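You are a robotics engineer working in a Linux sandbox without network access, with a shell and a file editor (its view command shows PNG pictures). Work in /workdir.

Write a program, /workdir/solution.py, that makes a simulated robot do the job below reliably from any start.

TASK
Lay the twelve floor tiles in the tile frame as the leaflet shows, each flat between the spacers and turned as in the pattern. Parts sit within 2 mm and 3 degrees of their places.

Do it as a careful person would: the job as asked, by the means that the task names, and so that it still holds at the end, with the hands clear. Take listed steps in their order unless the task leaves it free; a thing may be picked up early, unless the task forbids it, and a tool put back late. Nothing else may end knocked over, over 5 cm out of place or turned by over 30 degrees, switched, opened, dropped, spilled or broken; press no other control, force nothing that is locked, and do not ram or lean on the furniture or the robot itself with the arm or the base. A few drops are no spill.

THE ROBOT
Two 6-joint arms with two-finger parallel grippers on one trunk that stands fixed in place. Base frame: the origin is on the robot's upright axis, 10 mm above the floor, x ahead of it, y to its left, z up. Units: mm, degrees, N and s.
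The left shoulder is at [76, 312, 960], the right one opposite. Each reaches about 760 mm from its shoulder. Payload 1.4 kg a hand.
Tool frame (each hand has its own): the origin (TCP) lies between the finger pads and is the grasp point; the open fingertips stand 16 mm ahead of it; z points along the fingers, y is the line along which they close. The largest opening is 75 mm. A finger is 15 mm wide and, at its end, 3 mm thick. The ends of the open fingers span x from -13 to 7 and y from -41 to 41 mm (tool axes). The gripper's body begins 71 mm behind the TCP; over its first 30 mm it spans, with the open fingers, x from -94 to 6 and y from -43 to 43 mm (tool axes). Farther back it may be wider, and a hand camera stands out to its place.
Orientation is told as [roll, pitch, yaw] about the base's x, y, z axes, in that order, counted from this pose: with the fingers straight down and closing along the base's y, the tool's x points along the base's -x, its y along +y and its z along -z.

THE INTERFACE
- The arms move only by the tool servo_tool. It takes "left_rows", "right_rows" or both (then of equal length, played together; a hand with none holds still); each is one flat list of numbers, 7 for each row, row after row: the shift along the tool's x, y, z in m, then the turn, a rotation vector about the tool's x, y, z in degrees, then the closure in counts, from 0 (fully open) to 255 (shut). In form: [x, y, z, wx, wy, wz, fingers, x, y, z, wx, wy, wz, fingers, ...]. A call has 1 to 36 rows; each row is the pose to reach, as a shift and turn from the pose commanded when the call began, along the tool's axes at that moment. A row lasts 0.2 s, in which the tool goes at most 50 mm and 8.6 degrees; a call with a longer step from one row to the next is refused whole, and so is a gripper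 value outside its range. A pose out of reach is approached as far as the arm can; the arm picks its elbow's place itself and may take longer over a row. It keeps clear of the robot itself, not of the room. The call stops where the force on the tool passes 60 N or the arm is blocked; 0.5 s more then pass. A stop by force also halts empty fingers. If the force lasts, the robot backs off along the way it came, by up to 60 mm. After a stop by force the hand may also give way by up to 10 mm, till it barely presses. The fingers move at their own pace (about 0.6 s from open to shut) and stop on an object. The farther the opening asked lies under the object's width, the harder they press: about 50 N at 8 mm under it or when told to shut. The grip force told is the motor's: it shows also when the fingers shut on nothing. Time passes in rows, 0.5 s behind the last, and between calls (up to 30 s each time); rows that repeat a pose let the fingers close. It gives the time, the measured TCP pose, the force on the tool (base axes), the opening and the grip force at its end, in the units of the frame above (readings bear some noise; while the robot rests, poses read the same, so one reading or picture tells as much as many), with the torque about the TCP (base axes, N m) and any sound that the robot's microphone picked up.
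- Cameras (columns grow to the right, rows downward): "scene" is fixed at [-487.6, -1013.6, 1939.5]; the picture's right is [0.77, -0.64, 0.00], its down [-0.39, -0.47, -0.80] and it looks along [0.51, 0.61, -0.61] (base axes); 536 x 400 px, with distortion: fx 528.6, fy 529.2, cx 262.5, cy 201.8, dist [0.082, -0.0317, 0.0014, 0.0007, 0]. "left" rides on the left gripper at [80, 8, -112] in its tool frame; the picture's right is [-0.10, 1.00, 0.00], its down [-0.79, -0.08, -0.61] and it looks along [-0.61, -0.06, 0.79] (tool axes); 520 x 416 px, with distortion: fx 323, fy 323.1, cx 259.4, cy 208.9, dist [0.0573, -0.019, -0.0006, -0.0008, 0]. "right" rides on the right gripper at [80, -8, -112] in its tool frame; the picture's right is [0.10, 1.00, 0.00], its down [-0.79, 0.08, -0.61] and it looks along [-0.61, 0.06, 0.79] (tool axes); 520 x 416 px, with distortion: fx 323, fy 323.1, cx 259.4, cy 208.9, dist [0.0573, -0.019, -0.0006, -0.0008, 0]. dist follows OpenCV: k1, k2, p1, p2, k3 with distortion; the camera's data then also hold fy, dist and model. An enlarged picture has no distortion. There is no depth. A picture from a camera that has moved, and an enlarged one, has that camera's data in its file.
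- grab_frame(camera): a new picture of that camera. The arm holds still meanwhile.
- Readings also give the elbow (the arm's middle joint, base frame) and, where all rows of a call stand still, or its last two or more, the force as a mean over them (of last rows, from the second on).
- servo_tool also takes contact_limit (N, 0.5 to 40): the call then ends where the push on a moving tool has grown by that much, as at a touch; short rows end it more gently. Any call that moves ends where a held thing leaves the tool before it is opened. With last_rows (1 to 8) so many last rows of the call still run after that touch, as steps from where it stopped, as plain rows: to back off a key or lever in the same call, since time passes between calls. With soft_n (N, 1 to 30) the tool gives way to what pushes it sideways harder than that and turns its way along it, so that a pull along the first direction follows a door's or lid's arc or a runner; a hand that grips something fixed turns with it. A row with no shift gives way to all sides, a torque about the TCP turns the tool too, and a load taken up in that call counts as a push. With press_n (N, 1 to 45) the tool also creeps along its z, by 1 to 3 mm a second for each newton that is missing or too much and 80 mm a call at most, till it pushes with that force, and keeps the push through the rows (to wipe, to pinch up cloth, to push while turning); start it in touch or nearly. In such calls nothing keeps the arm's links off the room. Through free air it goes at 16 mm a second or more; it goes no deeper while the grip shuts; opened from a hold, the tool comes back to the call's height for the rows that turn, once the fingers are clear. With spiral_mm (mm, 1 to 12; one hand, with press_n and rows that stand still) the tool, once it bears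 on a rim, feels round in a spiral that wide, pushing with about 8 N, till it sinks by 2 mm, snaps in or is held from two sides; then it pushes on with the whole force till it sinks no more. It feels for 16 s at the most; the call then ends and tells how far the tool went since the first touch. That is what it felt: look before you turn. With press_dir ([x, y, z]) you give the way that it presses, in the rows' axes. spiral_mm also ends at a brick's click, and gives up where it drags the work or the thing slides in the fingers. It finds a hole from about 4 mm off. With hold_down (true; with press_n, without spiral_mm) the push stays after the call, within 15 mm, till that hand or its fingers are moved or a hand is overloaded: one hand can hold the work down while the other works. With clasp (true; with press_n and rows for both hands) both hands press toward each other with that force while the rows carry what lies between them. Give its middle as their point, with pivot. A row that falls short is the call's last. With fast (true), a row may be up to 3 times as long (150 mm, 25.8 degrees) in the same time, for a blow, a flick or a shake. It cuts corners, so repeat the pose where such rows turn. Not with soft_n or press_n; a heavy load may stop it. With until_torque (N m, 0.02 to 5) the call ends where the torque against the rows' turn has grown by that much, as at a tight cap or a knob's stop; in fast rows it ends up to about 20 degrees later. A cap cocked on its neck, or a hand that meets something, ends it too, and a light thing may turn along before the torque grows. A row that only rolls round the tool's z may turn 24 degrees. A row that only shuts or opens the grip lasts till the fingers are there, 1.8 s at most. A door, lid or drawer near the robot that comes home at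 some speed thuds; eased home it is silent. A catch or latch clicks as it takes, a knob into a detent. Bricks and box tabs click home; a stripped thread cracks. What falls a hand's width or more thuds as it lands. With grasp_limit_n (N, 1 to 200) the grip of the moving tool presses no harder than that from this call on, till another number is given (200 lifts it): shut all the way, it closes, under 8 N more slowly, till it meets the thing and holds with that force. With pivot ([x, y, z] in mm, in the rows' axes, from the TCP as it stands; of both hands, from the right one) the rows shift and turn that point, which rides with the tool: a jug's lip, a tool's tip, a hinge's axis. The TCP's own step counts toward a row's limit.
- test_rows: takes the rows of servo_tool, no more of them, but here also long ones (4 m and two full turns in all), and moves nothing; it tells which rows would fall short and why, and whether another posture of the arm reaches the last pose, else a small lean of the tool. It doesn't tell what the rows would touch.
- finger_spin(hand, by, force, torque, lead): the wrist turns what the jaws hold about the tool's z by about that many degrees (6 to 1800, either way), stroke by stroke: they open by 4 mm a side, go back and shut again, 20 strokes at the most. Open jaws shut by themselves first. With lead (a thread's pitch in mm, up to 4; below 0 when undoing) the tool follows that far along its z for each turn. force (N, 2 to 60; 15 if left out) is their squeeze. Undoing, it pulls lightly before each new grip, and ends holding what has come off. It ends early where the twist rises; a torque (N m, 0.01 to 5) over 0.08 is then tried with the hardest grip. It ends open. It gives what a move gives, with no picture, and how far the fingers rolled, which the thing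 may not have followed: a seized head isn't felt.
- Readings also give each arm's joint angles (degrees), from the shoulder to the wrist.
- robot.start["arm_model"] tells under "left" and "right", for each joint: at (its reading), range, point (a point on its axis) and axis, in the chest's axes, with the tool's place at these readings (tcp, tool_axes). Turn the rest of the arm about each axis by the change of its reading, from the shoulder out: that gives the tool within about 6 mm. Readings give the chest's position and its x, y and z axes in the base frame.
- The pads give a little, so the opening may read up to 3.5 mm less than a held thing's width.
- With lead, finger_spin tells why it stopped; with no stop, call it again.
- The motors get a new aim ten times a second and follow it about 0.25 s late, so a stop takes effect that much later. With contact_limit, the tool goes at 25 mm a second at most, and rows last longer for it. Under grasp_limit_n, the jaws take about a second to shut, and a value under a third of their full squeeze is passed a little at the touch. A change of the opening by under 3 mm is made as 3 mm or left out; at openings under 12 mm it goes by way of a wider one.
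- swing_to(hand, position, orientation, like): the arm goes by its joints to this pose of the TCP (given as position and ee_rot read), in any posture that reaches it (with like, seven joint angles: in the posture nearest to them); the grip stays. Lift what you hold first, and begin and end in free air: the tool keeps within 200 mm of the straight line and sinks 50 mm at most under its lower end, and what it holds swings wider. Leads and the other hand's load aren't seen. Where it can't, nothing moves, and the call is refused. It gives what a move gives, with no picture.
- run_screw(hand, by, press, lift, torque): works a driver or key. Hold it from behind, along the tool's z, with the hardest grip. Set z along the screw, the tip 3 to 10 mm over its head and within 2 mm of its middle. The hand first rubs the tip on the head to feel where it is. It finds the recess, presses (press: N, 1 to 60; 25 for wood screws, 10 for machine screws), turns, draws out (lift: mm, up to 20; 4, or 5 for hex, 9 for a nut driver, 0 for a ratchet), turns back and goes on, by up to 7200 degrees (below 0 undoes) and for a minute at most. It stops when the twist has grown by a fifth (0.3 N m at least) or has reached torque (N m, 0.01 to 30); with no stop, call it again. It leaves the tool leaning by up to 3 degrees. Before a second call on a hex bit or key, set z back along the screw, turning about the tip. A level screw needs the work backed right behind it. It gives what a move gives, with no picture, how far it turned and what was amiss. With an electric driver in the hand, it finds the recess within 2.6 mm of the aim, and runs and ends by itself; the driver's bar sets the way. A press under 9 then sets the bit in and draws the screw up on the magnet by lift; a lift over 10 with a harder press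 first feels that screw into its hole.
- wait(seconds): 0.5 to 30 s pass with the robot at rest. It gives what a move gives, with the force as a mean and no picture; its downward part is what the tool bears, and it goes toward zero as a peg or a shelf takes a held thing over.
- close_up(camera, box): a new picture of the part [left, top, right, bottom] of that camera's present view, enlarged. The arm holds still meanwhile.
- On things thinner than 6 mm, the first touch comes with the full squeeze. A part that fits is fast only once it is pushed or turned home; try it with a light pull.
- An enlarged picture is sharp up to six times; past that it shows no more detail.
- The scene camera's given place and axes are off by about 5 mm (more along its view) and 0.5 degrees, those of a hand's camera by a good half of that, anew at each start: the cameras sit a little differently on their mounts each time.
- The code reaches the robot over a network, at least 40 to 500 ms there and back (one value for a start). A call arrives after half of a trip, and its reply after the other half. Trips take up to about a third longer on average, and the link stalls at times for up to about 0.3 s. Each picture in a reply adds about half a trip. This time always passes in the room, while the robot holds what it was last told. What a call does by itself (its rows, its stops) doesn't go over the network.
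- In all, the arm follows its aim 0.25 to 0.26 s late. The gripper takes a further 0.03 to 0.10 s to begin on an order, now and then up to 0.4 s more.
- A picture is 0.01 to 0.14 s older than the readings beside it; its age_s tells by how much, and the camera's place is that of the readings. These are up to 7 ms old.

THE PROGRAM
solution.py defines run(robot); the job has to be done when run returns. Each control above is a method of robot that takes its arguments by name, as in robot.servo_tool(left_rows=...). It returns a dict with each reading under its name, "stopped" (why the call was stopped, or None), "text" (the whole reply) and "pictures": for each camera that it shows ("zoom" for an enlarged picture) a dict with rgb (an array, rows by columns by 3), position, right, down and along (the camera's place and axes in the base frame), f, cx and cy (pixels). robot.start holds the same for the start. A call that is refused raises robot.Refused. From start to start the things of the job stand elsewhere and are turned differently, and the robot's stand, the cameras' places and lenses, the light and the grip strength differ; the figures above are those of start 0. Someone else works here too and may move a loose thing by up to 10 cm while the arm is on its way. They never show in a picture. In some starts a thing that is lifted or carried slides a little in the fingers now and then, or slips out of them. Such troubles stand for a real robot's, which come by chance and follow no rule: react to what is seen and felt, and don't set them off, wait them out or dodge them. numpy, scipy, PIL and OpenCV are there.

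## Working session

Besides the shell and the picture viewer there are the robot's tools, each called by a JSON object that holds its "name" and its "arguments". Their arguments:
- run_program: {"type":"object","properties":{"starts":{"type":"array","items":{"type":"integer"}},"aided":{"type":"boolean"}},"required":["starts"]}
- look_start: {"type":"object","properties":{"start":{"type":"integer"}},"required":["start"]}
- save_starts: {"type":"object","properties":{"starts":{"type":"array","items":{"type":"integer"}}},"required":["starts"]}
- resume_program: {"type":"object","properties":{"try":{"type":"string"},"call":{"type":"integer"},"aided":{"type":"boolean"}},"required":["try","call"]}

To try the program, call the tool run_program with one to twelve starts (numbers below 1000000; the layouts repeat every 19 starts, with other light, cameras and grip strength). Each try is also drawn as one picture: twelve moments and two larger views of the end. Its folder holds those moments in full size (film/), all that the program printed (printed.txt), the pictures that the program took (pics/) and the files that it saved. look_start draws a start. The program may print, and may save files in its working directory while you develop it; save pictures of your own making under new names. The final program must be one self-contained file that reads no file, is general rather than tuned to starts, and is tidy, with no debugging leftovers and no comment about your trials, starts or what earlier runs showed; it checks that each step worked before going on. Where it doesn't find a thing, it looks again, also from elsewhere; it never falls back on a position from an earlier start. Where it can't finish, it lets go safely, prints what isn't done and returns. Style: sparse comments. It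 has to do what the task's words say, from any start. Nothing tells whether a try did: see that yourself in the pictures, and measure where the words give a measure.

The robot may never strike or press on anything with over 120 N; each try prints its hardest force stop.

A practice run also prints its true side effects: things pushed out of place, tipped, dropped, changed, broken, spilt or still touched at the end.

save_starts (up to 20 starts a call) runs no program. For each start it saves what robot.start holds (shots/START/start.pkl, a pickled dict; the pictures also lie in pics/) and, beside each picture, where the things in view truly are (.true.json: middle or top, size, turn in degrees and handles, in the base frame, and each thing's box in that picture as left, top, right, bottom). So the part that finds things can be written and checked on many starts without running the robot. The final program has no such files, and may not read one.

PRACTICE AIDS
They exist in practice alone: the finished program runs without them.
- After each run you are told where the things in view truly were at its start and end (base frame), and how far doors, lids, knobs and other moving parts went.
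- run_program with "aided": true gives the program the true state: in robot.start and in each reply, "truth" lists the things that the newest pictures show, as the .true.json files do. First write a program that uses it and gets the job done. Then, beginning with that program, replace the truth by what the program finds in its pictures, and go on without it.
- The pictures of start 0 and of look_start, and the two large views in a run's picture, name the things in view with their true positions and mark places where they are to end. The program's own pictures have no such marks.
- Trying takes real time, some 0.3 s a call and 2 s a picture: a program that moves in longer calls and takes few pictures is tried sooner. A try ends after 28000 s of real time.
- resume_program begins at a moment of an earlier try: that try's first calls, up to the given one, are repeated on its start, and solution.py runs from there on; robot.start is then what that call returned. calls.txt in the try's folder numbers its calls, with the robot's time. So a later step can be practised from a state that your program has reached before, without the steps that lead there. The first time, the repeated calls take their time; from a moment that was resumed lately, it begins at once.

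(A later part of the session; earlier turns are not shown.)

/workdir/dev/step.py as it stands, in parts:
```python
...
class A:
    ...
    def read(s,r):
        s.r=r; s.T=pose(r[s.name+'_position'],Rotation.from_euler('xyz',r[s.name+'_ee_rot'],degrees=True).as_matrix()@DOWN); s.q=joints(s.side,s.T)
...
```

```bash
cd /workdir; sed -n 520,1040p solution.py
```

```text
WIDE, TIPS = (0, 0, 520, 416), (130, 110, 390, 318)
RIGID, TILE_DOUBT = np.full(6, 1e-3), np.array([4, 4, 8, 10, 10, 6])
TINTS = {"red": (2.3, -2.3, 0), "blue": (-2.4, 0, 2.4), "yellow": (-1.7, 5, -3.3)}
BLOCK_SIDES = [(0, 1, 3, 2), (4, 6, 7, 5), (0, 4, 5, 1), (2, 3, 7, 6), (0, 2, 6, 4), (1, 5, 7, 3)]
JOLTS = np.random.default_rng(0).normal(size=(90, 6))


def white_balance(picture):
    """Colour gains that turn the gripper's body, low in a wide picture, to its true grey."""
    grey = np.median(picture["rgb"][365:400, 170:350].reshape(-1, 3), axis=0) / (1, 1, 1.05) + 2
    return grey.mean() / grey


def tint(colour, rgb):
    return rgb @ TINTS[colour] / (rgb.max(-1) + 4)


class View:
    """One undistorted picture from a hand camera, with the gripper masked out."""

    def __init__(self, picture, tool, camera, opening, gain):
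        self.f, self.centre = picture["f"], np.array([picture["cx"], picture["cy"]]) - 0.5
        self.tool, self.pose = tool, tool @ camera
        self.rgb = np.asarray(picture["rgb"], np.float32) * gain.astype(np.float32)
        self.free = np.ones(self.rgb.shape[:2], np.uint8)
        hulls = [itertools.product((-96, 9), (-80, 80), (-100, -54))]
        for s in (-1, 1):
            hulls += [[(x, s * (opening / 2 + y), z) for x, ys, z in part for y in ys] for part in (
                ((8, (-1, 4), 17), (-8, (-1, 4), 17), (11, (-1, 8), -4), (-29, (-1, 8), -4)),
                ((11, (-1, 8), -4), (-29, (-1, 8), -4), (12, (-1, 30), -56), (-80, (-1, 30), -56)))]
        for hull in hulls:
            pixels = self.project(apply(tool, list(hull)))[0]
            cv2.fillConvexPoly(self.free, cv2.convexHull(np.round(pixels).astype(np.int32)), 0)
        self.free = cv2.erode(self.free, np.ones((3, 3)), borderValue=0)

    def project(self, points):
        local = (points - self.pose[:3, 3]) @ self.pose[:3, :3]
        return self.centre + self.f * local[..., :2] / np.maximum(local[..., 2:], 8), local

    def sample(self, image, pixels, **how):
        u, v = np.moveaxis(pixels.astype(np.float32), -1, 0)
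        return cv2.remap(image, u, v, how.pop("way", cv2.INTER_LINEAR), **how)

    def shows(self, points, blockers=()):
        pixels, local = self.project(points)
        clear = (self.sample(self.free, pixels[None], way=cv2.INTER_NEAREST)[0] > 0) & (local[:, 2] > 30)
        box = np.array([[-HALF - 1, -HALF - 1, -THICK], [HALF + 1, HALF + 1, 0.7]])[:, None]
        for T in blockers:
            eye = apply(inv(T), self.pose[:3, 3])
            hits = (box - eye) / (apply(inv(T), points) - eye + 1e-9)
            enter, leave = hits.min(0).max(1), hits.max(0).min(1)
            clear &= (enter > leave) | (enter > 1)
        return clear

    def find_edges(self, edges, T, reach, blockers=()):
        """Seeks each visible edge point across its edge; gives the points, the pixels found,
        the normals and how many points should show."""
        eye = apply(inv(T), self.pose[:3, 3])
        edges = edges[(edges[:, 11:].reshape(-1, 2, 4) @ (*eye, -1) > 0).all(1)]
        edges = edges[self.shows(apply(T, edges[:, :3]), blockers)]
        if not len(edges):
            return np.zeros((0, 3)), np.zeros((0, 2)), np.zeros((0, 2)), 0
        pixels, along, across = (self.project(apply(T, edges[:, :3] + 0.1 * d))[0]
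                                 for d in (0, edges[:, 3:6], edges[:, 6:9]))
        along = (along - pixels) / norm(along - pixels, axis=1, keepdims=True)
        normal = along[:, ::-1] * (1, -1)
        normal *= np.sign(((across - pixels) * normal).sum(1, keepdims=True))
        depth = np.maximum(self.project(apply(T, edges[:, :3]))[1][:, 2], 30)
        outset = edges[:, 10] * self.f / depth + BLOOM[edges[:, 9].astype(int)]
        steps = np.arange(-np.ceil(reach) - 3, np.ceil(reach) + 3.1, 0.5)
        grid = pixels[:, None] + (steps - outset[:, None])[..., None] * normal[:, None]
        colours = sum(self.sample(self.rgb, grid + aside * along[:, None], borderMode=cv2.BORDER_REPLICATE)
                      for aside in (-1, 0, 1)) / 3
        profile = np.zeros(grid.shape[:2])
        for c, channel in enumerate(CHANNELS.values()):
            profile[edges[:, 9] == c] = channel(colours[edges[:, 9] == c])
        slope = 2 * gaussian_filter1d(profile, 1.8, axis=1, order=1)
        peak = (slope >= np.roll(slope, 1, 1)) & (slope >= np.roll(slope, -1, 1))
        k = (slope * peak / (1 + (2 * steps / reach) ** 2))[:, 6:-6].argmax(1) + 6
        a, b, c = (slope[np.arange(len(k)), k + d] for d in (-1, 0, 1))
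        shift = steps[k] + 0.25 * (a - c) / np.minimum(a - 2 * b + c, -1e-6)
        good = (b > 2.5) & (b >= a) & (b >= c)
        return edges[good, :3], (pixels + shift[:, None] * normal)[good], normal[good], len(edges)

    def likeness(self, colour, T, blockers=()):
        """The correlation of a tile's pattern at T with the picture."""
        points = TILE_TOP[self.shows(apply(T, TILE_TOP), blockers)]
        if len(points) < 0.4 * len(TILE_TOP):
            return 0
        seen = brightness(colour, self.sample(self.rgb, self.project(apply(T, points))[0][None])[0])
        seen, due = (a - a.mean() for a in (seen, is_bright(colour, *points.T[:2])))
        return seen @ due / (norm(seen) * norm(due) + 1e-9)

    def has_colour(self, tile):
        """Whether a tile's top is of its colour; yellow may be bleached by the light."""
        points = apply(tile.pose, TILE_TOP)
        tints = tint(tile.colour, self.sample(self.rgb, self.project(points)[0][None])[0])
        return tile.colour == "yellow" or (tints[self.shows(points)] > 0.3).mean() > 0.25

    def plan(self, T, half, cell):
        """The picture as seen from straight above the xy plane of T, and where it is valid."""
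        grid = np.mgrid[-half:half + 1, -half:half + 1, 0:1][..., 0].transpose(1, 2, 0) * cell
        pixels, local = self.project(apply(T, grid))
        valid = (self.sample(self.free, pixels, way=cv2.INTER_NEAREST) > 0) & (local[..., 2] > 30)
        valid &= local[..., 2] < 650
        return self.sample(cv2.GaussianBlur(self.rgb, (0, 0), 0.7), pixels), valid


class Part:
    """A shape that rides on a body, with some play; after a fit, it tells how well it matched."""

    def __init__(self, edges, T=np.eye(4), play=RIGID, solid=False):
        self.edges, self.start, self.pose, self.play, self.solid = edges, T, T, np.array(play, float), solid
        self.matched = self.due = 0


def fit(view, T, doubt, parts, reaches, blockers=()):
    """Fits a body and its parts to the picture's edges; gives the body's pose."""
    start, scale = T, view.f / max(norm(T[:3, 3] - view.pose[:3, 3]), 140)
    stiffness = np.concatenate([doubt] + [p.play for p in parts]) ** -2.0
    for reach in reaches:
        reach = max(2, reach * scale)
        found = [view.find_edges(p.edges, T @ p.pose, reach,
                                 [*blockers, *(T @ o.pose for o in parts if o.solid and o is not p)])
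                 for p in parts]
        for _ in range(4):
            pairs = [(start, T)] + [(p.start, p.pose) for p in parts]
            H = np.diag(stiffness)
            pull = stiffness * np.concatenate([gap(inv(now) @ was, np.eye(4)) for was, now in pairs])
            for k, (part, (points, pixels, normal, due)) in enumerate(zip(parts, found)):
                at, local = view.project(apply(T @ part.pose, points))
                miss = ((pixels - at) * normal).sum(1)
                slope = np.c_[normal, -(normal * local[:, :2]).sum(1) / local[:, 2]] * view.f / local[:, 2:]
                slope = slope @ view.pose[:3, :3].T @ T[:3, :3]
                own = slope @ part.pose[:3, :3]
                J = np.c_[slope, np.cross(apply(part.pose, points), slope) * RAD, own, np.cross(points, own) * RAD]
                weight = 2 / (1 + (miss / max(0.4, reach / 5)) ** 2)
                index = np.r_[0:6, 6 * k + 6:6 * k + 12]
                H[np.ix_(index, index)] += J.T * weight @ J
                pull[index] += J.T * weight @ miss
                part.matched, part.due = (1 / (1 + (miss / max(0.8, scale / 4)) ** 4)).sum(), due
            step = np.linalg.solve(H, pull).reshape(-1, 6)
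            T = T @ moved(np.eye(4), step[0])
            for part, v in zip(parts, step[1:]):
                part.pose = part.pose @ moved(np.eye(4), v)
    return T


class Tile:
    def __init__(self, colour, T, match=0, lie=FACE_UP):
        self.colour, self.pose, self.match, self.lie = colour, T, match, lie
        self.sure = match > 0.6

    def corners(self):
        return apply(self.pose, TILE_CORNERS[self.lie])

    def middle(self):
        return self.corners().mean(0)


def slabs(tiles):
    return [t.pose for t in tiles if t.lie != ON_EDGE]


def fit_tile(view, colour, T, blockers=(), edges=TILE_EDGES, lie=FACE_UP):
    """Fits a tile near T, starting anew from jolted poses while the match is middling."""
    def merit(tile):
        return tile.match - 0.005 * apart(tile.pose, T) - 0.015 * (lie != FACE_UP) * norm(gap(tile.pose, T)[3:5])

    best = Tile(colour, T, 0, lie)
    for k, jolt in enumerate(JOLTS):
        start = (T, best.pose)[k % 2] @ moved(np.eye(4), jolt * TILE_DOUBT) if k > 2 else T
        part = Part(BLOCK_EDGES.get((colour, lie), edges[colour]))
        found = fit(view, start, TILE_DOUBT, [part], (7, 5, 4, 3, 1.5, 0.9, 0.7, 0.7)[(5, 2, 0)[k % 3]:], blockers)
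        match = part.matched / max(part.due, 60) * (view.likeness(colour, found, blockers) if lie == FACE_UP else 1)
        best = max(best, Tile(colour, found, match, lie), key=merit)
        if best.match > 0.91 - 0.006 * k or k > 1 and best.match < min(0.25 + 0.015 * k, 0.7):
            return best


TEMPLATE_YAWS = np.arange(0, 360, 7.5)
TEMPLATES = {c: [tile_template(c, yaw) for yaw in TEMPLATE_YAWS] for c in COLOURS}


def guess_tiles(view, plane, radius):
    """Places near the plane's origin that look like a tile's top."""
    half = int(radius / 2) + 16
    rgb, valid = view.plan(plane, half, 2)
    valid, guesses = valid.astype(np.float32), []
    for colour in COLOURS:
        image, scores = brightness(colour, rgb) * valid, []
        for extent, pattern in TEMPLATES[colour]:
            area, total, squares, match, bias = (cv2.matchTemplate(a, b, cv2.TM_CCORR) for a, b in (
                (valid, extent), (image, extent), (image ** 2, extent), (image, pattern), (valid, pattern)))
            mean = total / np.maximum(area, 1)
            scores.append((match - mean * bias) / np.sqrt(np.maximum(squares - mean * total, 0) + 2e4))
        scores = np.array(scores)
        best = scores.max(0)
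        for i, j in zip(*np.nonzero((best > 0.6) & (best == cv2.dilate(best, np.ones((7, 7)))))):
            spot = pose(2.0 * np.array([i + 16 - half, j + 16 - half, 0]), rz(TEMPLATE_YAWS[scores[:, i, j].argmax()]))
            guesses.append(Tile(colour, plane @ spot, best[i, j]))
    return guesses


def find_tiles(view, plane, radius, known=()):
    """Tiles whose tops lie about in the plane, within the radius of its origin."""
    guesses = guess_tiles(view, plane, radius)
    guesses += [Tile(t.colour, t.pose, 0.7) for t in known if t.lie == FACE_UP and apart(t.pose, plane) < radius]
    tiles = []
    for guess in sorted(guesses, key=lambda g: -g.match)[:30]:
        if all(norm(guess.pose[:3, 3] - t.pose[:3, 3]) > 30 for t in tiles):
            tile = fit_tile(view, guess.colour, guess.pose, slabs(tiles))
            in_plane = abs((inv(plane) @ tile.pose)[2, 3]) < 28 and tilt_of(tile.pose) < 55
            if tile.match > 0.73 and in_plane and view.has_colour(tile):
                tiles.append(tile)
    return tiles


def silhouette(view, tile):
    hull = cv2.convexHull(np.round(view.project(tile.corners())[0]).astype(np.int32))
    return cv2.fillConvexPoly(np.zeros_like(view.free), hull, 1)


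def colour_patches(view, colour, level, hidden):
    """Patches of a tile's colour and about its size, as their filled outline and their place."""
    tints, patches = tint(colour, cv2.GaussianBlur(view.rgb, (0, 0), 1)), []
    for least, bridge in itertools.product((1, 1.25, 0.8), (21, 3)):
        mask = cv2.morphologyEx(np.uint8((tints > least) & ~hidden), cv2.MORPH_OPEN, np.ones((3, 3)))
        count, labels = cv2.connectedComponents(cv2.dilate(mask, np.ones((bridge, bridge))))
        for label in range(1, count):
            hull = cv2.convexHull(cv2.findNonZero(mask & (labels == label)))
            ray = view.pose[:3, :3] @ np.r_[((hull.min(0) + hull.max(0))[0] / 2 - view.centre) / view.f, 1]
            depth = (level - view.pose[2, 3]) / min(ray[2], -0.01)
            if depth < 520 and 450 < cv2.contourArea(hull) * (depth / view.f) ** 2 / norm(ray) < 5500:
                patch = cv2.fillConvexPoly(np.zeros_like(mask), hull, 1)
                if all((patch ^ other).sum() > patch.sum() / 10 for other, _ in patches):
                    patches.append((patch, view.pose[:3, 3] + depth * ray))
    return patches


def guess_block(view, worth, place, lie):
    """The pose near the place in which a tile's silhouette gathers the most worth, by random search."""
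    rng, corners = np.random.default_rng(0), TILE_CORNERS[lie]
    middle = corners.mean(0)
    sums = np.cumsum(worth, axis=1, dtype=np.float32)
    trials = np.r_[place, 0, 0, 0] + rng.normal(size=(900, 6)) * (10, 10, 10, 10, 10, 90)
    for spread in (6, 5, 4, 3, 2, 1.5, 1, 0):
        rots = Rotation.from_euler("xyz", trials[:, 3:], degrees=True).as_matrix()
        a = view.project((corners - middle) @ rots.transpose(0, 2, 1) + trials[:, None, :3])[0][:, BLOCK_SIDES]
        step = np.roll(a, -1, axis=2) - a
        border = a[..., None, :] + step[..., None, :] * np.c_[np.arange(0.5, 6) / 6]
        along = view.sample(sums, border.reshape(len(a), -1, 2), borderMode=cv2.BORDER_REPLICATE)
        inside = (along.reshape(border.shape[:-1]).mean(3) * step[..., 1]).sum(2)
        area = ((a + step / 2)[..., 0] * step[..., 1]).sum(2)
        score = (inside * (area > 0)).sum(1) / (worth > 0).sum()
        score -= 0.002 * norm(trials[:, 3:5], axis=1) + 0.001 * abs(trials[:, 2] - place[2])
        best = np.argsort(-score)[:45]
        T = pose(trials[best[0], :3], rots[best[0]]) @ pose(-middle)
        trials = trials[best].repeat(10, axis=0) + rng.normal(size=(450, 6)) * spread * np.repeat([0.6, 1.2], 3)
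    return T, score.max()


def find_blocks(view, colour, plane, radius, known):
    """Things of a tile's shape and colour near the plane's origin that are none of the known tiles."""
    hidden = sum((silhouette(view, t) for t in known if t.colour == colour), np.zeros_like(view.free))
    hidden, blocks = (cv2.dilate(hidden, np.ones((9, 9))) > 0) | (view.free == 0), []
    for patch, place in colour_patches(view, colour, plane[2, 3], hidden):
        for lie in (FACE_DOWN, ON_EDGE) if apart(pose(place), plane) < radius else ():
            T, score = guess_block(view, np.select([hidden, patch > 0], [0, 1], -1), place, lie)
            if score > 0.7:
                blocks.append(fit_tile(view, colour, T, slabs(known), lie=lie))
    return sorted((b for b in blocks if b.sure and tilt_of(b.pose) < 50), key=lambda b: -b.match)


def read_face(view, block, blockers):
    """The tile that a block is, as told by its broad side in view; None where that is not plain."""
    T = side = block.pose
    if block.lie == ON_EDGE:
        T = T @ pose(rot=rz(180 * (apply(inv(T), view.pose[:3, 3])[0] < 0)))
        side = T @ pose((THICK / 2, 0, -HALF), ry(90))
    eye = apply(inv(side), view.pose[:3, 3])
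    if eye[2] < 0.2 * norm(eye) or view.shows(apply(side, TILE_TOP), blockers).mean() < 0.7:
        return None
    faces = [side @ pose(rot=rz(90 * k)) for k in range(4)]
    likeness = [view.likeness(block.colour, face, blockers) for face in faces]
    if max(likeness) < 0.45:
        return Tile(block.colour, T @ pose(rot=rz(180)), block.match, block.lie)
    if max(likeness) > 0.6 and block.lie == ON_EDGE:
        return Tile(block.colour, T, block.match, ON_EDGE)


def identify(views, suspect, plane, known):
    """The tile on which several views of a suspected one agree, or None."""
    colour, blockers = suspect.colour, slabs(known)
    slopes = [plane] + [plane @ pose(rot=rz(yaw) @ ry(40)) for yaw in range(0, 360, 60)]
    guesses = [t for view in views for slope in slopes for t in find_tiles(view, slope, 30)]
    for block in [suspect] + [b for view in views for b in find_blocks(view, colour, plane, 45, known)[:3]]:
        guesses += [block, Tile(colour, pose(block.pose[:3, 3], rz(yaw_of(block.pose))), lie=block.lie)]
    best, fits = 0.55, []
    for guess in guesses:
        if guess.colour == colour and all(norm(guess.middle() - t.middle()) > 12 for t in known):
            tiles = [fit_tile(view, colour, guess.pose, blockers, lie=guess.lie) for view in views]
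            agreement = np.mean([t.match - 0.015 * norm(gap(t.pose, guess.pose)) for t in tiles])
            agreement += 0.15 * (guess.lie == FACE_UP)
            if agreement > best:
                best, fits = agreement, sorted(zip(views, tiles), key=lambda f: norm(gap(f[1].pose, guess.pose)))
    tiles = (t if t.lie == FACE_UP else read_face(view, t, blockers) for view, t in fits if t.sure)
    return next(filter(None, tiles), None)


def guess_frame(view, plane, radius):
    """The score and pose of the rim's best match near the plane's origin, and the best pose across it."""
    half = int(radius / 4) + 45
    rgb, valid = view.plan(plane, half, 4)
    r, g, b = np.moveaxis(rgb / (rgb.max(-1, keepdims=True) + 8), -1, 0)
    hue = (g - b) / np.maximum(r - b, 0.05)
    brown = np.clip((r - b - 0.2) / 0.35, 0, 1) * np.exp(-((hue - 0.42) / 0.3) ** 4)
    image = np.where(valid, brown - 0.4, 0).astype(np.float32)
    matches = []
    for yaw in range(0, 180, 3):
        template = frame_template(yaw, 4)
        _, score, _, (j, i) = cv2.minMaxLoc(cv2.matchTemplate(image, template, cv2.TM_CCORR))
        spot = pose(4.0 * np.array([i + 45 - half, j + 45 - half, 0]), rz(yaw))
        matches.append((score / (template > 0).sum(), yaw, plane @ spot))
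    score, yaw, best = max(matches)
    return score, [best, max(m for m in matches if abs(wrap(m[1] - yaw, 180)) > 80)[2]]


def fit_camera(pictures, mount):
    """The camera's place on the gripper, from pictures of the fingertips at known openings."""
    views = [View(p, np.eye(4), mount, opening, np.ones(3)) for p, opening in pictures]
    edges = [finger_edges(opening) for _, opening in pictures]
    shifts = np.mgrid[-7:7.1:0.35, -7:7.1:0.35, -6:7:2].reshape(3, -1).T @ mount[:3, :3].T
    score = 0
    for view, e in zip(views, edges):
        view.free[:] = 1
        blurred = cv2.GaussianBlur(view.rgb[..., 1], (0, 0), 1)
        outer, inner = (view.sample(blurred, view.project(e[:, :3] + d * e[:, 6:9] + shifts[:, None])[0])
                        for d in (0.6, -0.6))
        score += np.tanh((outer - inner) / 15).sum(1)
    shift = shifts[score.argmax()]
    for reach in (5, 4, 3, 2, 2, 2):
        H, pull, matched = np.eye(3) / 25, -shift / 25, 0
        for view, e in zip(views, edges):
            points, pixels, normal, _ = view.find_edges(e, pose(shift), reach)
            at, local = view.project(points + shift)
            miss = ((pixels - at) * normal).sum(1)
            J = np.c_[normal, -(normal * local[:, :2]).sum(1) / local[:, 2]] * view.f / local[:, 2:] @ mount[:3, :3].T
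            weight = 1 / (1 + (miss / (reach / 4)) ** 2)
            H, pull, matched = H + J.T * weight @ J, pull + J.T * weight @ miss, matched + (abs(miss) < 1).sum()
        shift = shift + np.linalg.solve(H, pull)
    return pose(-shift) @ mount, matched / sum(map(len, edges))


# ---------------------------------------------------------------- what is known of the bench

ARM_DOUBT = np.array([0.8, 0.7, 1.2, 2, 2.5, 2.5, 8, 5, 6, 0.4, 0.7, 0.01])
LAID_PLAY = (0.7, 0.7, 0.1, 0.05, 0.05, 1)
NEAR_DOUBT, FAR_DOUBT = np.array([6, 6, 3, 1, 1, 1]), np.array([12, 12, 15, 3, 3, 3])


class Bench:
    """The frame, the tiles, and each arm's errors, which are learnt from views of the frame."""

    def __init__(self, arms):
        self.arms = arms
        self.cells = [Cell(column, row) for row in range(3) for column in range(4)]
        self.loose = []
        self.frame = None
        self.state = np.zeros(28)
        self.cov = np.diag(np.r_[ARM_DOUBT, ARM_DOUBT, np.full(4, 50)] ** 2)
        for arm in arms:
            self.update(lambda x: (self.tool(arm, x) - arm.reading)[:3, 3], np.full(3, 3.0))

    def tool(self, arm, state):
        x = state[12 * self.arms.index(arm):]
        return forward(arm.side, arm.q + x[:6]) @ moved(np.eye(4), x[6:12])

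    def update(self, misfit, noise):
        """One Kalman step toward misfit(state) == 0."""
        error = misfit(self.state)
        H = np.array([misfit(self.state + d) - error for d in np.eye(28) * 0.01]).T * 100
        gain = self.cov @ H.T @ inv(H @ self.cov @ H.T + np.diag(noise ** 2))
        self.state, self.cov = self.state - gain @ error, self.cov - gain @ H @ self.cov
        for arm, x in zip(self.arms, self.state[:24].reshape(2, 12)):
            arm.offsets, arm.flange = x[:6], moved(np.eye(4), x[6:])

    def learn(self, arm, seen, afresh=False):
        """Takes in a sighting of the frame; afresh where it is new or has been moved."""
        def frame(x):
            return pose(x[24:27], rz(x[27]))

        if afresh:
            self.state[24:] = *seen[:3, 3], yaw_of(seen)
            self.cov[24:], self.cov[:, 24:] = 0, 0
        self.cov[24:, 24:] += np.diag([50, 50, 50, 50] if afresh else [0.3, 0.3, 0, 0.1]) ** 2
        tool_in_frame = inv(seen) @ arm.tool
        self.update(lambda x: gap(frame(x) @ tool_in_frame, self.tool(arm, x)), np.repeat([1, 0.25], 3))
        self.frame = frame(self.state)
        arm.floor = self.frame[2, 3] + SEATED_TOP

    def laid(self):
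        return [c for c in self.cells if c.laid is not None]

    def tiles(self):
        return self.loose + [Tile(c.colour, self.frame @ c.laid) for c in self.laid()]

    def missing(self):
        """The colours of the tiles that are neither laid nor known to lie about."""
        due, known = ([thing.colour for thing in things] for things in (self.cells, self.tiles()))
        return [c for c in COLOURS for _ in range(due.count(c) - known.count(c))]

    def on_frame(self, tile):
        return (abs(apply(inv(self.frame) @ tile.pose, TILE_OUTLINE)[:, :2]) < RIM_OUT).all(1).any()

    def can_slide(self, tile):
        return tile.lie != ON_EDGE and (abs((inv(self.frame) @ tile.pose)[:2, 3]) > RIM_OUT).any()

    def covered(self, tile):
        return any(apart(t.pose, tile.pose) < 2 * HALF and t.pose[2, 3] > tile.pose[2, 3] + 4 for t in self.loose)

    def fit_frame(self, view, guesses, doubt, blockers=()):
        """The frame's pose as this view shows it, or None, and how many edge points tell so.
        The poorer the best match so far, the more often the fit starts anew from a jolted pose."""
        share, matched, best = 0, 0, None
        for k, jolt in enumerate(JOLTS):
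            start = guesses[k % len(guesses)] if share < 0.4 or k % 3 < 2 else best
            start = start @ moved(np.eye(4), jolt * doubt * (k >= len(guesses)))
            parts = [Part(FRAME_EDGES)] + [Part(TILE_EDGES[c.colour], c.laid, LAID_PLAY, True) for c in self.laid()]
            reaches = (12, 9, 6, 4, 3, 2, 1, 0.6, 0.6)[3 * (k % 4 < 2):]
            T = fit(view, start, doubt, parts, reaches, blockers)
            count, due = sum(p.matched for p in parts), max(100, sum(p.due for p in parts))
            if count / due > share:
                share, matched, best = count / due, count, T
            if share > 0.9 - 0.0025 * k:
                return best, matched
        return None, 0

    def sight_frame(self, arm, view, blockers=()):
        """Follows the frame from close by; gives its pose where the arm now reckons it."""
        seen, _ = self.fit_frame(view, [self.frame], NEAR_DOUBT, blockers)
        if seen is None or tilt_of(seen) > 4:
            raise FrameLost("the frame is not where it was")
        self.learn(arm, seen, afresh=norm(gap(inv(seen) @ view.tool, inv(self.frame) @ view.tool)[:3]) > 8)
        correction = arm.tool @ inv(view.tool)
        view.tool, view.pose = arm.tool, correction @ view.pose
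        return correction @ seen

    def sight_tiles(self, view, plane, radius):
        """Brings the list of loose tiles up to date within the radius of the plane's origin."""
        found = find_tiles(view, plane, radius, self.loose)
        for tile in list(self.loose):
            others = slabs(t for t in self.loose if t is not tile)
            inside = tile.lie == FACE_UP and abs((inv(plane) @ tile.pose)[:2, 3]).max() < radius - 25
            in_sight = inside and view.shows(apply(tile.pose, 1.3 * TILE_OUTLINE), others).mean() > 0.9
            if in_sight or any(norm(tile.middle() - t.middle()) < (36 if tile.lie == FACE_UP else 20) for t in found):
                self.loose.remove(tile)
        self.loose += found
        self.prune()
        return [t for t in found if t in self.loose]

    def surplus(self, tile):
        better = sum(t.colour == tile.colour and t.match > tile.match for t in self.loose)
        return better >= sum(c.colour == tile.colour and c.laid is None for c in self.cells)

    def prune(self):
        """Strikes laid tiles, and weak sightings of more tiles than there are, from the loose ones."""
        for T in (self.frame @ c.laid for c in self.laid()):
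            self.loose = [t for t in self.loose if apart(t.pose, T) > 22 or t.pose[2, 3] > T[2, 3] + 9]
        self.loose = [t for t in self.loose if t.match > 0.85 or not self.surplus(t)]

    def seated(self, view, frame, cell):
        """The pose, in the frame, of a tile that lies flat and rightly turned in the cell, or None."""
        others = [frame @ c.laid for c in self.laid()]
        flat = Part(TILE_EDGES[cell.colour], cell.pose, LAID_PLAY)
        fit(view, frame, RIGID, [flat], (3, 2, 1, 0.6, 0.6), others)
        free = fit_tile(view, cell.colour, frame @ flat.pose, others)
        shift, off = gap(flat.pose, cell.pose), gap(inv(frame) @ free.pose, cell.pose)
        level = free.sure and norm(off[3:5]) < 3.2 and off[2] < 2.2 and flat.matched > 0.7 * flat.due
        if level and norm(shift[:2]) < 2.2 and abs(shift[5]) < 2.8:
            return flat.pose

    def obstacles(self, tile, T):
        """Points along the upper edges of the frame and of all other tiles, in the axes of T."""
        edges = [apply(t.pose, TILE_OUTLINE * HALF_SIZES[t.lie] / HALF) for t in self.tiles() if t is not tile]
        return apply(inv(T), np.vstack(edges + [apply(self.frame, RIM_OUTLINE)]))

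    def finger_room(self, tile, k, depth):
        """The narrower of the two gaps that the fingers would stand in."""
        x, y, z = self.obstacles(tile, tile.pose @ pose(rot=rz(90 * k))).T
        return (abs(y[(abs(x) < 13 + depth) & (z > -depth - 0.5)]) - HALF).min(initial=40)

    def neighbours(self, cell):
        """Directions, in the cell's own axes, in which laid tiles adjoin it."""
        steps = [(inv(cell.pose) @ c.pose)[:3, 3] for c in self.laid()]
        return np.array([s / PITCH for s in steps if 1 < norm(s) < PITCH + 1]).reshape(-1, 3)

    def fingers_in_joints(self, cell, k):
        return round(abs(self.neighbours(cell) @ rz(90 * k)[:, 1]).sum())


# ---------------------------------------------------------------- planning

DEEP, SHALLOW = 8.0, 4.5
LEANS = {FACE_UP: (0, 8, 16, 22, 28, 33, 38),
         FACE_DOWN: (0, 14, 28, 38, 42),
         ON_EDGE: (-40, -30, -20, 0, 10, 20, 30, 40, 48)}
# By how much an upset tile may be rolled about the fingers' line, and at what cost.
ROLLS = {FACE_DOWN: {90: 0, 85: 1, 80: 3, 0: 12}, ON_EDGE: {-70: 0, -55: 2, -40: 4, 0: 12}}
FINGERTIPS = np.array([(x, y, 16) for x in (-5.5, 6.5) for y in (-HALF, HALF)])
DRAG_LENGTH = 35


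def grasp(k, lean, depth=DEEP, lie=FACE_UP):
    """The tool's pose on a tile: only the thin fingertips reach down beside it.
    A tile that lies face down is taken near the end that is to come up."""
    rot = facing(90 * k, lean)
    p = -rot @ (min(3, lean / 5), 0, 16) - (lie == FACE_DOWN) * rz(90 * k)[:, 0] * lean / 3.2
    p[2] = -depth - 6 * (lie == ON_EDGE) - (FINGERTIPS @ rot.T)[:, 2].min()
    return pose(p, rot)
```

```bash
cd /workdir; sed -n 1040,1575p solution.py
```

```text
    return pose(p, rot)


def effort(arm, T):
    """How awkward it is to work at this pose; infinite where it is out of reach."""
    margin = min(arm.margin(T), arm.margin(raised(T, 50)) + 2)
    if margin < 3:
        return np.inf
    overhang = apply(T, [(-94, y, -71) for y in (-50, 50)])[:, 0].max() - 640
    return 0.15 * max(0, 12 - margin) + 0.03 * max(0, overhang) + 20 * T[2, 1] ** 2


def holds(arms, T, failures=(), lie=FACE_UP):
    """Every way to hold a tile at this pose, with its cost; what has failed there costs more."""
    failed = [hold for place, hold in failures if apart(place, T) < 20]
    costs = {(arm, k, lean): effort(arm, T @ grasp(k, lean, lie=lie)) + abs(lean) / 25 + (lean / 30) ** 2
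             + sum(3 + 3 * (hold[0] is arm) + 6 * (hold[1] == k) for hold in failed)
             for arm in arms for k in range(0, 4, 1 + (lie == ON_EDGE)) for lean in LEANS[lie]}
    return {hold: cost for hold, cost in costs.items() if cost < np.inf}


def ways_to_take(bench, tile, failures):
    """The holds for a tile where it lies; none for one that has to be dragged clear first."""
    rooms = [max(bench.finger_room(tile, k, DEEP), min(8, bench.finger_room(tile, k, SHALLOW))) for k in (0, 1)]
    cramped = [0.5 * max(0, 16 - room) + 3 * max(0, 8 - room) for room in rooms]
    tries = sum(apart(place, tile.pose) < 20 for place, _ in failures)
    return {hold: cost + cramped[hold[1] % 2] for hold, cost in holds(bench.arms, tile.pose, failures, tile.lie).items()
            if rooms[hold[1] % 2] > 4 and tries < 4 or not bench.can_slide(tile)}


def plan(bench, cell, spot, failures):
    """The best tile to take next, how to hold it, and where to set it down if it must be turned,
    handed over or cleared off the frame. None where no tile can be brought to the cell."""
    into = {hold: cost + 0.7 * bench.fingers_in_joints(cell, hold[1])
            for hold, cost in holds(bench.arms, bench.frame @ cell.pose, failures).items()}
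    yaws = [] if spot is None else range(0, 360, 15)
    stages = [(T, holds(bench.arms, T)) for T in (pose(spot, rz(yaw)) for yaw in yaws)]
    options = []
    for tile in bench.loose:
        fitting = tile.colour == cell.colour
        in_the_way = bench.on_frame(tile) or any(
            bench.covered(t) and apart(t.pose, tile.pose) < 2 * HALF for t in bench.loose)
        if tile.lie != FACE_UP or bench.covered(tile) or not (fitting or in_the_way):
            continue
        out = {hold: cost - 100 * in_the_way for hold, cost in ways_to_take(bench, tile, failures).items()}
        options += [(out[hold] + into[hold], tile, hold, None) for hold in out if fitting and hold in into]
        for T, there in stages:
            onward = min((there[hold] + into[hold] for hold in into if hold in there), default=np.inf)
            onward = min(onward, 30) if in_the_way else onward
            options += [(out[hold] + there[hold] + onward + 6, tile, hold, T) for hold in out if hold in there]
    return cheapest(options)


def plan_roll(bench, tile, spot, failures):
    """How to hold an upset tile and how to set it down so that it comes nearer to face up, or None."""
    options = []
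    for (arm, k, lean), cost in ways_to_take(bench, tile, failures).items():
        hand = grasp(k, lean, lie=tile.lie)
        for (roll, extra), yaw in itertools.product(ROLLS[tile.lie].items(), range(0, 360, 15)):
            T = resting(spot, rz(yaw) @ ry(roll) @ rz(-90 * k * (tile.lie == FACE_DOWN)), tile.lie)
            # With the fingers' line toward the shoulder, the hand can lean far to either side.
            askew = abs(abs(arm.solve(T @ hand)[5]) - 85) / 30
            options.append((cost + extra + effort(arm, T @ hand) + askew, (arm, k, lean), T))
    return cheapest(options)


def plan_drag(bench, tile, tries):
    """The arm, its pose with the fingertips on the tile, and the shift to make from there, or None."""
    def merit(shift):
        T = pose(shift) @ tile.pose
        room = abs(bench.obstacles(tile, T)[:, :2]).max(1).min() - HALF
        return min(room, 18) - 0.4 * norm(T[:2, 3] - (400, np.clip(T[1, 3], -300, 300)))

    shift = sorted((DRAG_LENGTH * rz(a)[:, 0] for a in range(0, 360, 20)), key=merit)[-1 - 2 * tries]
    options = []
    for arm, lean, short in itertools.product(bench.arms, LEANS[FACE_DOWN], (0, 14)):
        bearing = rz(arm.bearing(tile.pose[:3, 3]))
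        T = pose(tile.pose[:3, 3] - short * bearing[:, 0], bearing) @ grasp(0, lean, 0)
        options.append((effort(arm, T) + effort(arm, pose(shift) @ T) + lean / 25 + short / 4, arm, T, shift))
    return cheapest(options)


def resting(spot, rot, lie):
    """The pose of a tile that is turned so and touches the bench where a flat one has its top at the spot."""
    corners = TILE_CORNERS[lie] @ rot.T
    return pose(spot - (*corners[:, :2].mean(0), corners[:, 2].min() + THICK), rot)


def cheapest(options):
    cost, *choice = min(options, key=lambda option: option[0], default=(np.inf,))
    return choice if cost < np.inf else None


# ---------------------------------------------------------------- the job

BENCH_GUESS = 760
FRAME_SEARCH = [(500, 100), (480, 240), (520, -40), (400, 100), (600, 100), (480, 380), (480, -180)]
TILE_SEARCH = [(440, 330), (440, 520), (570, 520), (570, 330), (440, -180), (440, -380), (570, -380), (570, -180),
               (440, 80), (590, 80), (310, 80), (320, 400), (320, -250), (480, 680), (480, -540)]
PICK_LIMITS = np.array([1.2, 1.2, 0.7, 1.2, 1.2, 1.2])
HOVER_LIMITS = np.array([1.5, 1.5, 3, 1.5, 1.5, 1.5])
CELL_LIMITS = np.array([0.4, 0.4, 2.4, 1.2, 1.2, 0.5])
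SPACER_HEIGHT = THICK - SEATED_TOP + SPACER_TOP
UNDERSIDE = pose((0, 0, -THICK))
DRAG_PRESS = 12
MOST_STEPS, MOST_SECONDS = 80, 6000


class Job:
    def __init__(self, robot):
        self.arms = [Arm(robot, name) for name in SIDES]
        self.bench = Bench(self.arms)
        self.spot, self.held, self.origin = None, None, None
        self.frame_found, self.look_due = False, False
        self.failures, self.drags, self.trail, self.given_up, self.rounds = [], [], [], 0, 0

    # ---- getting about

    def rim_level(self):
        return BENCH_GUESS if self.bench.frame is None else self.bench.frame[2, 3]

    def lifted(self, T):
        """T at a height for travel, which is greater while a tile is or may be upset."""
        tiles = self.bench.loose + [self.held] * bool(self.held)
        upset = len(self.bench.laid()) + sum(t.lie == FACE_UP for t in tiles) < len(self.bench.cells)
        return raised(T, max(0, self.rim_level() + 66 + 30 * upset - T[2, 3]))

    def travel(self, arm, T):
        stations = [self.lifted(arm.tool), self.lifted(T), T]
        arm.go(*[B for A, B in zip([arm.tool] + stations, stations) if B is T or norm(gap(A, B)) > 2])
        arm.synchronise()
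        arm.trim *= 0.7

    def park(self, arm):
        if not arm.parked:
            self.travel(arm, pose((260, 470 * arm.side, 970), facing(0)))
            arm.parked = True

    def visit(self, arm, T):
        for other in self.arms:
            if other is not arm:
                self.park(other)
        self.travel(arm, T)

    def look_at(self, point, distance=380, swing=0, arms=None, slant=0):
        """Looks at a point with the first arm that can; gives the arm and the view, or Nones."""
        for arm in arms or sorted(self.arms, key=lambda a: (not a.holding, -a.side * (point[1] + 20))):
            T = arm.viewpoint(np.array(point, float), distance, swing, slant)
            if T is not None:
                self.visit(arm, T)
                return arm, arm.look()
        return None, None

    # ---- finding things

    def calibrate_camera(self, arm):
        best = 0
        for y, lean in ((200, -10), (330, -10), (120, 10)):
            self.visit(arm, pose((270, y * arm.side, 900), facing(0, lean)))
            pictures = []
            for opening in (22, 49, FULL_OPENING):
                arm.grip(opening)
                pictures.append((arm.snap(TIPS), arm.width))
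            camera, share = fit_camera(pictures, arm.mount)
            if share > best:
                arm.camera, best = camera, share
            if share > 0.8:
                break

    def catch_frame(self, arm, view, near, radius):
        """Seeks the frame in a view; gives its pose if most of it shows, and where to look next."""
        score, guesses = guess_frame(view, pose(near), radius)
        if score < 0.15:
            return None, None
        if self.bench.frame is not None:
            guesses = [T @ pose(rot=rz(180 * (T[:2, 0] @ self.bench.frame[:2, 0] < 0))) for T in guesses]
        blockers = [view.tool @ self.held.pose] if arm.holding else []
        seen, matched = self.bench.fit_frame(view, guesses, FAR_DOUBT, blockers)
        if seen is None or tilt_of(seen) > 9:
            return None, guesses[0]
        return seen if matched > 300 else None, seen

    def find_frame(self):
        known = [] if self.bench.frame is None else [self.bench.frame[:2, 3]]
        for swing, place in itertools.product((0, 35), known + FRAME_SEARCH):
            point = (*place, self.rim_level())
            for _ in range(3):
                arm, view = self.look_at(point, swing=swing)
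                seen, guess = self.catch_frame(arm, view, point, 240) if arm else (None, None)
                if seen is not None:
                    self.bench.learn(arm, seen, afresh=True)
                    self.frame_found = True
                    return
                if guess is None:
                    break
                point = guess[:3, 3]
        raise Setback("the frame is nowhere to be seen")

    def calibrate_arm(self, arm):
        for distance, swing in ((380, 0), (300, 50), (300, -50), (260, 0)):
            _, view = self.look_at(self.bench.frame[:3, 3], distance, swing, [arm])
            seen = view and self.catch_frame(arm, view, self.bench.frame[:3, 3], 48)[0]
            if seen is not None:
                self.bench.learn(arm, seen)
        arm.calibrated = True

    def survey(self):
        """Looks for missing tiles, first where one was last handled, and from ever new sides."""
        bench, sides, examined = self.bench, ((340, 0), (300, 40), (300, -40)), []
        for (distance, swing), place in [*itertools.product(sides, self.trail), *itertools.product(sides, TILE_SEARCH)]:
            if len(bench.missing()) <= self.given_up and not self.look_due:
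                break
            plane = pose((*place, self.rim_level() + 7))
            arm, view = self.look_at(plane[:3, 3], distance - 30 * self.rounds, swing + 15 * self.rounds)
            if not arm:
                continue
            bench.sight_tiles(view, plane, 230)
            self.look_due = False
            for colour in sorted(set(bench.missing())) if self.trail or swing else ():
                for suspect in find_blocks(view, colour, plane, 200, bench.tiles()):
                    if colour in bench.missing() and sum(apart(suspect.pose, T) < 45 for T in examined) < 2:
                        examined.append(suspect.pose)
                        self.examine(suspect)
                        break
        self.given_up = len(bench.missing())

    def examine(self, suspect):
        """Looks from several sides at what may be a tile that is not lying flat and face up."""
        plane = pose((*suspect.middle()[:2], self.rim_level() + 7))
        views = [self.look_at(plane[:3, 3], 260, swing + 15 * self.rounds, slant=20)[1] for swing in (50, 0, -50)]
        views = list(filter(None, views))
        tile = len(views) > 1 and identify(views, suspect, plane, self.bench.tiles())
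        if tile:
            self.bench.loose.append(tile)

    def spot_is_free(self, place):
        taken = [apply(self.bench.frame, RIM_OUTLINE)] + [apply(t.pose, 1.6 * TILE_OUTLINE) for t in self.bench.loose]
        return norm(np.vstack(taken)[:, :2] - place[:2], axis=1).min() > 60

    def find_spot(self):
        """A bare patch of bench between the arms, for turning tiles and handing them over."""
        if self.spot is not None and self.spot_is_free(self.spot):
            return
        level, self.spot = self.rim_level() - RIM_HEIGHT, None
        for swing, centre in itertools.product((0, 30), ((330, 0), (330, -90), (330, 90), (420, -100))):
            arm, view = self.look_at((*centre, level), 330, swing)
            if not arm:
                continue
            rgb, valid = view.plan(pose((*centre, level)), 80, 2)
            image = np.log(cv2.medianBlur(np.clip(rgb, 1, 255).astype(np.uint8), 9) + 10.0)
            busy = (np.hypot(*np.gradient(image, axis=(0, 1))).max(2) > 0.035) | ~valid
            room = 2 * cv2.distanceTransform(np.pad(~busy, 1).astype(np.uint8), cv2.DIST_L2, 5)[1:-1, 1:-1]
            places = centre + 2 * (np.argwhere(room[::3, ::3] > 55) * 3 - 80)
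            for place in sorted(places, key=lambda p: norm(p - (340, 0))):
                if place[0] >= 250 and self.spot_is_free(place):
                    self.spot = np.array([*place, level + THICK])
                    return

    def sight_held(self, arm, view):
        """Measures how the tile sits between the fingers."""
        laid = [self.bench.frame @ c.laid for c in self.bench.laid()]
        tile = arm.measure(view, self.held.colour, view.tool @ self.held.pose, laid, self.held.lie)
        if not (tile.sure and arm.holding):
            raise Setback("the tile is not seen in the fingers")
        self.held.pose = inv(view.tool) @ tile.pose
        return tile.pose

    def sight_cell(self, arm, cell):
        view = arm.look()
        tile = self.sight_held(arm, view)
        return self.bench.sight_frame(arm, view, [tile]) @ cell.pose

    # ---- handling a tile

    def hover(self, arm, tile, T):
        """Looks at the tile from over the tool pose T; gives it as seen, or None where it lies otherwise."""
        self.trail = [tile.pose[:2, 3]]
        self.visit(arm, raised(T, 42))
        view = arm.look()
        if tile.lie == FACE_UP:
            found = self.bench.sight_tiles(view, pose(tile.pose[:3, 3]), 150)
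        else:
            others = slabs(t for t in self.bench.tiles() if t is not tile)
            seen = fit_tile(view, tile.colour, tile.pose, others, lie=tile.lie)
            found = [seen] * bool(seen.sure and abs(gap(seen.pose, tile.pose)).max() < 14)
            self.bench.loose += found
        same = [t for t in found if t.colour == tile.colour and apart(t.pose, tile.pose) < 25
                and abs(wrap(yaw_of(t.pose) - yaw_of(tile.pose))) < 10]
        if tile in self.bench.loose:
            self.bench.loose.remove(tile)
        if same and not self.bench.covered(same[0]):
            return same[0]

    def pick(self, tile, hold, depth):
        """Takes the tile up; False where it turns out to lie otherwise than planned."""
        arm, k, lean = hold
        self.failures.append((tile.pose, hold))
        tile = self.hover(arm, tile, tile.pose @ grasp(k, lean, lie=tile.lie))
        if not tile:
            return False
        self.reach_round(arm, tile, k, lean, depth)
        self.held = Tile(tile.colour, inv(arm.tool) @ tile.pose, lie=tile.lie)
        self.origin = np.r_[tile.pose[:2, 3], tile.corners()[:, 2].min() + THICK]
        self.bench.loose.remove(tile)
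        arm.grip(0)
        if not arm.holding:
            raise Setback("the fingers shut on something else")
        arm.go(raised(arm.tool, 20), pace=6)
        self.failures.pop()
        return True

    def reach_round(self, arm, tile, k, lean, depth):
        """Brings the open fingers down on either side of the tile, less deep where room is short."""
        depth = max(depth, SHALLOW, key=lambda d: min(8, self.bench.finger_room(tile, k, d)))
        hand = grasp(k, lean, depth, tile.lie)
        spare = np.clip((self.bench.finger_room(tile, k, depth) - 3) / 2, 0.8, 8)
        arm.grip(2 * (HALF + spare))
        above = tile.pose @ pose((0, 0, 7 - apply(hand, FINGERTIPS)[:, 2].min())) @ hand
        arm.go(above, pace=10)
        if not arm.settle(above, HOVER_LIMITS * min(1, spare / 3)):
            raise Setback("the fingers do not get over the tile")
        arm.go(tile.pose @ hand, pace=4)
        first, others = tile.pose, slabs(t for t in self.bench.loose if t is not tile)
        for _ in range(3):
            if not arm.settle(tile.pose @ hand, PICK_LIMITS):
                break
            seen = arm.measure(arm.look(), tile.colour, tile.pose, others, tile.lie)
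            if not seen.sure or abs(gap(seen.pose, first)).max() > 9:
                raise Setback("the tile is not between the fingers")
            tile.pose = seen.pose
            if arm.misfit(tile.pose @ hand, PICK_LIMITS, np.eye(4))[0] < 1.5:
                return
        raise Setback("the fingers do not get round the tile")

    def let_go(self, arm, opening):
        arm.grip(opening)
        self.held = None
        arm.sink(-8)
        arm.go(raised(arm.tool, 30), pace=10)
        arm.grip(FULL_OPENING)

    def set_down(self, arm, T):
        """Lowers the tile till the bench bears it."""
        self.visit(arm, raised(T, 25) @ inv(self.held.pose))
        with contextlib.suppress(Setback):
            self.sight_held(arm, arm.look())
        target = T @ inv(self.held.pose)
        arm.go(raised(target, 8), pace=8)
        arm.settle(raised(target, 8), 2 * HOVER_LIMITS)
        for depth in (8, 14, 20):
            arm.go(raised(target, -depth), pace=3)
            if arm.tool[2, 3] > target[2, 3] - depth + 4:
                break
        if self.held.lie == FACE_UP:
            self.bench.loose.append(Tile(self.held.colour, arm.tool @ self.held.pose, match=1))
        self.trail, self.look_due = [T[:2, 3]], self.held.lie != FACE_UP
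        self.let_go(arm, 2 * HALF + 14)

    def roll(self, tile):
        """Turns a tile from face down onto its edge, or from its edge face up; False where it cannot."""
        self.find_spot()
        choice = self.spot is not None and plan_roll(self.bench, tile, self.spot, self.failures)
        if not choice:
            return self.drag(tile)
        hold, stage = choice
        if self.pick(tile, hold, DEEP):
            self.set_down(hold[0], stage)
        return True

    def drag(self, tile):
        """Draws a tile under the fingertips toward room and reach; False where it cannot."""
        tries = sum(apart(T, tile.pose) < 15 for T in self.drags)
        movable = tile.lie == ON_EDGE or self.bench.can_slide(tile)
        choice = movable and tries < 4 and plan_drag(self.bench, tile, tries)
        if not choice:
            return False
        arm, touch, shift = choice
        self.drags.append(tile.pose)
        seen = self.hover(arm, tile, touch)
        if seen:
            touch = pose((seen.pose - tile.pose)[:3, 3]) @ touch
            self.bench.loose.remove(seen)
            arm.grip(0)
            arm.go(raised(touch, 8), pace=8)
            arm.settle(raised(touch, 8), HOVER_LIMITS)
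            arm.go(*(raised(T, -DRAG_PRESS) for T in (touch, pose(shift) @ touch)), pace=3)
            self.look_due = True
            self.let_go(arm, 0)
        return True

    def lay(self, arm, cell):
        away = -2 * self.bench.neighbours(cell).sum(0)
        self.visit(arm, self.bench.frame @ cell.pose @ pose(away + (0, 0, 34)) @ inv(self.held.pose))
        for outward in (0, 0, 0.5, -0.5):
            seat = self.sight_cell(arm, cell)
            above, beside = (seat @ pose(away + (0, 0, height)) @ inv(self.held.pose) for height in (24, 12))
            if arm.margin(seat @ inv(self.held.pose)) < 0:
                raise Setback("the cell is out of reach with this hold")
            arm.go(above, pace=8)
            arm.settle(above, HOVER_LIMITS)
            arm.go(beside, pace=4)
            if self.insert(arm, cell, outward):
                self.let_go(arm, 2 * HALF + 3)
                return
            arm.sink(-8)
            arm.go(above, pace=6)
        raise Setback("the tile does not go into its cell")

    def insert(self, arm, cell, outward):
        """Centres the tile just over the spacers and sinks it; True if it is then between them."""
        for attempt in range(5):
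            seat = self.sight_cell(arm, cell)
            target = pose(rz(arm.q[0])[:, 0] * outward) @ seat @ pose((0, 0, SPACER_HEIGHT + 5 - THICK))
            point = self.held.pose @ UNDERSIDE
            if arm.misfit(target, CELL_LIMITS, point, 5.7)[0] < 1.3 + 0.1 * attempt:
                break
            arm.settle(target, CELL_LIMITS, point, 5.7)
        else:
            return False
        for extra in (-1.5, 2, 6):
            height = (inv(seat) @ arm.tool @ self.held.pose)[2, 3]
            if height < 3.2:
                break
            arm.sink(height + extra)
        seat = self.sight_cell(arm, cell)
        return apply(inv(seat) @ arm.tool @ self.held.pose, TILE_OUTLINE)[:, 2].max() < SPACER_HEIGHT - 0.3

    def inspect(self, cell):
        """Looks closely at a cell, and counts its tile as laid only if it is seated there."""
        bench, cell.laid, view = self.bench, None, None
        for swing in (0, 40, -40):
            arm, new_view = self.look_at((bench.frame @ cell.pose)[:3, 3], 235, swing,
                                         sorted(self.arms, key=lambda a: a.parked))
            if not arm:
                continue
            view = new_view
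            frame = bench.sight_frame(arm, view, [bench.frame @ cell.pose])
            cell.laid = bench.seated(arm.enlarge(view, frame @ cell.pose), frame, cell)
            if cell.laid is not None:
                bench.prune()
                return True
        if view:
            bench.sight_tiles(view, bench.frame @ cell.pose, 120)
        return False

    # ---- the whole job

    def fill(self, cell):
        """One step toward having the cell filled; False where no tile can be brought to it."""
        bench = self.bench
        seat = bench.frame @ cell.pose
        self.failures = self.failures[-12:]
        there_already = any(t.colour == cell.colour and abs(gap(t.pose, seat)).max() < 6 for t in bench.loose)
        if there_already and self.inspect(cell):
            return True
        self.find_spot()
        choice = plan(bench, cell, self.spot, self.failures)
        if choice is None:
            return any(self.drag(t) for t in bench.loose if t.colour == cell.colour)
        tile, hold, stage = choice
        tight = stage is None and bench.fingers_in_joints(cell, hold[1])
        if self.pick(tile, hold, SHALLOW if tight else DEEP):
            if stage is None:
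                self.failures.append((seat, hold))
                self.lay(hold[0], cell)
                self.failures.pop()
                self.trail = [seat[:2, 3]]
                self.inspect(cell)
            else:
                self.set_down(hold[0], stage)
        return True

    def free_hands(self):
        """Sets down a tile that is still held, and draws closed fingers clear."""
        for arm in self.arms:
            if arm.holding and self.held:
                self.find_spot()
                spot = self.origin if self.spot is None else self.spot
                places = [resting(spot, rz(yaw), self.held.lie) for yaw in range(0, 360, 15)]
                self.set_down(arm, max(places, key=lambda T: arm.margin(T @ inv(self.held.pose))))
            elif arm.closure:
                self.trail.insert(0, arm.tool[:2, 3])
                self.look_due = True
                self.let_go(arm, arm.width + 4)

    def step(self):
        """Does the next thing that is due; False when there is none."""
        for arm in self.arms:
            if arm.camera is arm.mount:
                self.calibrate_camera(arm)
        if not self.frame_found:
            self.find_frame()
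        self.free_hands()
        for arm in self.arms[::-1]:
            if not arm.calibrated:
                self.calibrate_arm(arm)
        self.survey()
        upset = [t for t in self.bench.loose if t.lie != FACE_UP and not self.bench.covered(t)]
        if any(map(self.roll, upset)) or any(self.fill(cell) for cell in self.order() if cell.laid is None):
            for cell in self.bench.cells:
                cell.checked = False
            return True
        for cell in self.order():
            if cell.laid is not None and not cell.checked:
                cell.checked = self.inspect(cell)
                if not cell.checked:
                    return True
        # A further round begins with a search of the whole bench.
        self.bench.loose, self.failures, self.given_up, self.rounds = [], [], -1, self.rounds + 1
        return len(self.bench.laid()) < len(self.bench.cells) and self.rounds < 3

    def order(self):
        """Row by row from the far one, and along each row toward the robot."""
        row_way, column_way = np.sign(self.bench.frame[0, [1, 0]] + 1e-9)
        return sorted(self.bench.cells, key=lambda c: (-row_way * c.row, -column_way * c.column))

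    def work(self):
        for _ in range(MOST_STEPS):
            try:
                if max(arm.reply["time_s"] for arm in self.arms) > MOST_SECONDS or not self.step():
                    break
            except Setback as setback:
                print(f"Setback: {setback}.")
                self.frame_found &= not isinstance(setback, FrameLost)
        for _ in range(3):
            with contextlib.suppress(Setback):
                self.free_hands()
                for arm in self.arms:
                    self.park(arm)
        undone = [f"{c.colour} tile in row {c.row + 1}, column {c.column + 1}"
                  for c in self.bench.cells if c.laid is None]
        print("Not laid, or not seen to be seated: " + "; ".join(undone) if undone else "All twelve tiles are laid.")


def run(robot):
    Job(robot).work()
```

```bash
cd /workdir; cmp solution.py solution_v3.py && echo same; python3 - <<'E'
import ast,re
s=open('solution.py').read()
t=ast.parse(s)
names=set()
for n in ast.walk(t):
    if isinstance(n,(ast.FunctionDef,ast.ClassDef)): names.add(n.name)
for n in t.body:
    if isinstance(n,ast.Assign):
        for x in ast.walk(n.targets[0]):
            if isinstance(x,ast.Name): names.add(x.id)
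print([n for n in names if len(re.findall(r'\b'+n+r'\b',s))<2])
E
ls -d runs/* 2>/dev/null | tail -3; ls
```

```text
same
[]
runs/038_start32
runs/038_start35
runs/038_start64
an1.py
build.py
c1.py
c2.py
c3.py
c4.py
calib.py
cb.py
cc.py
chk.py
d1.py
d10.py
d11.py
d12.py
d13.py
d14.py
d15.py
d16.py
d2.py
d3.py
d4.py
d5.py
d6.py
d7.py
d8.py
d9.py
dev
e1.py
ed.py
endv.py
explib.py
f.sh
f1.py
h1.py
ins.sh
k1.py
keep
kin.py
kin0.py
lf.py
lib.py
m.py
mont.py
mv.py
mv2.py
mv3.py
mv4.py
ov.py
ph.py
ph2.py
ph3.py
pics
pt.py
pv.py
reach.py
runs
shots
solution.py
solution_v1.py
solution_v2.py
solution_v3.py
src
src_bak1
src_bak2
src_bak3
src_bak4
src_bak5
src_bak6
src_bak7
ss.py
st.py
start0
sv.py
t1.py
t2.py
t3.py
tn.py
tr.sh
trace.txt
u1.py
u2.py
u3.py
u4.py
u5.py
u6.py
v
```

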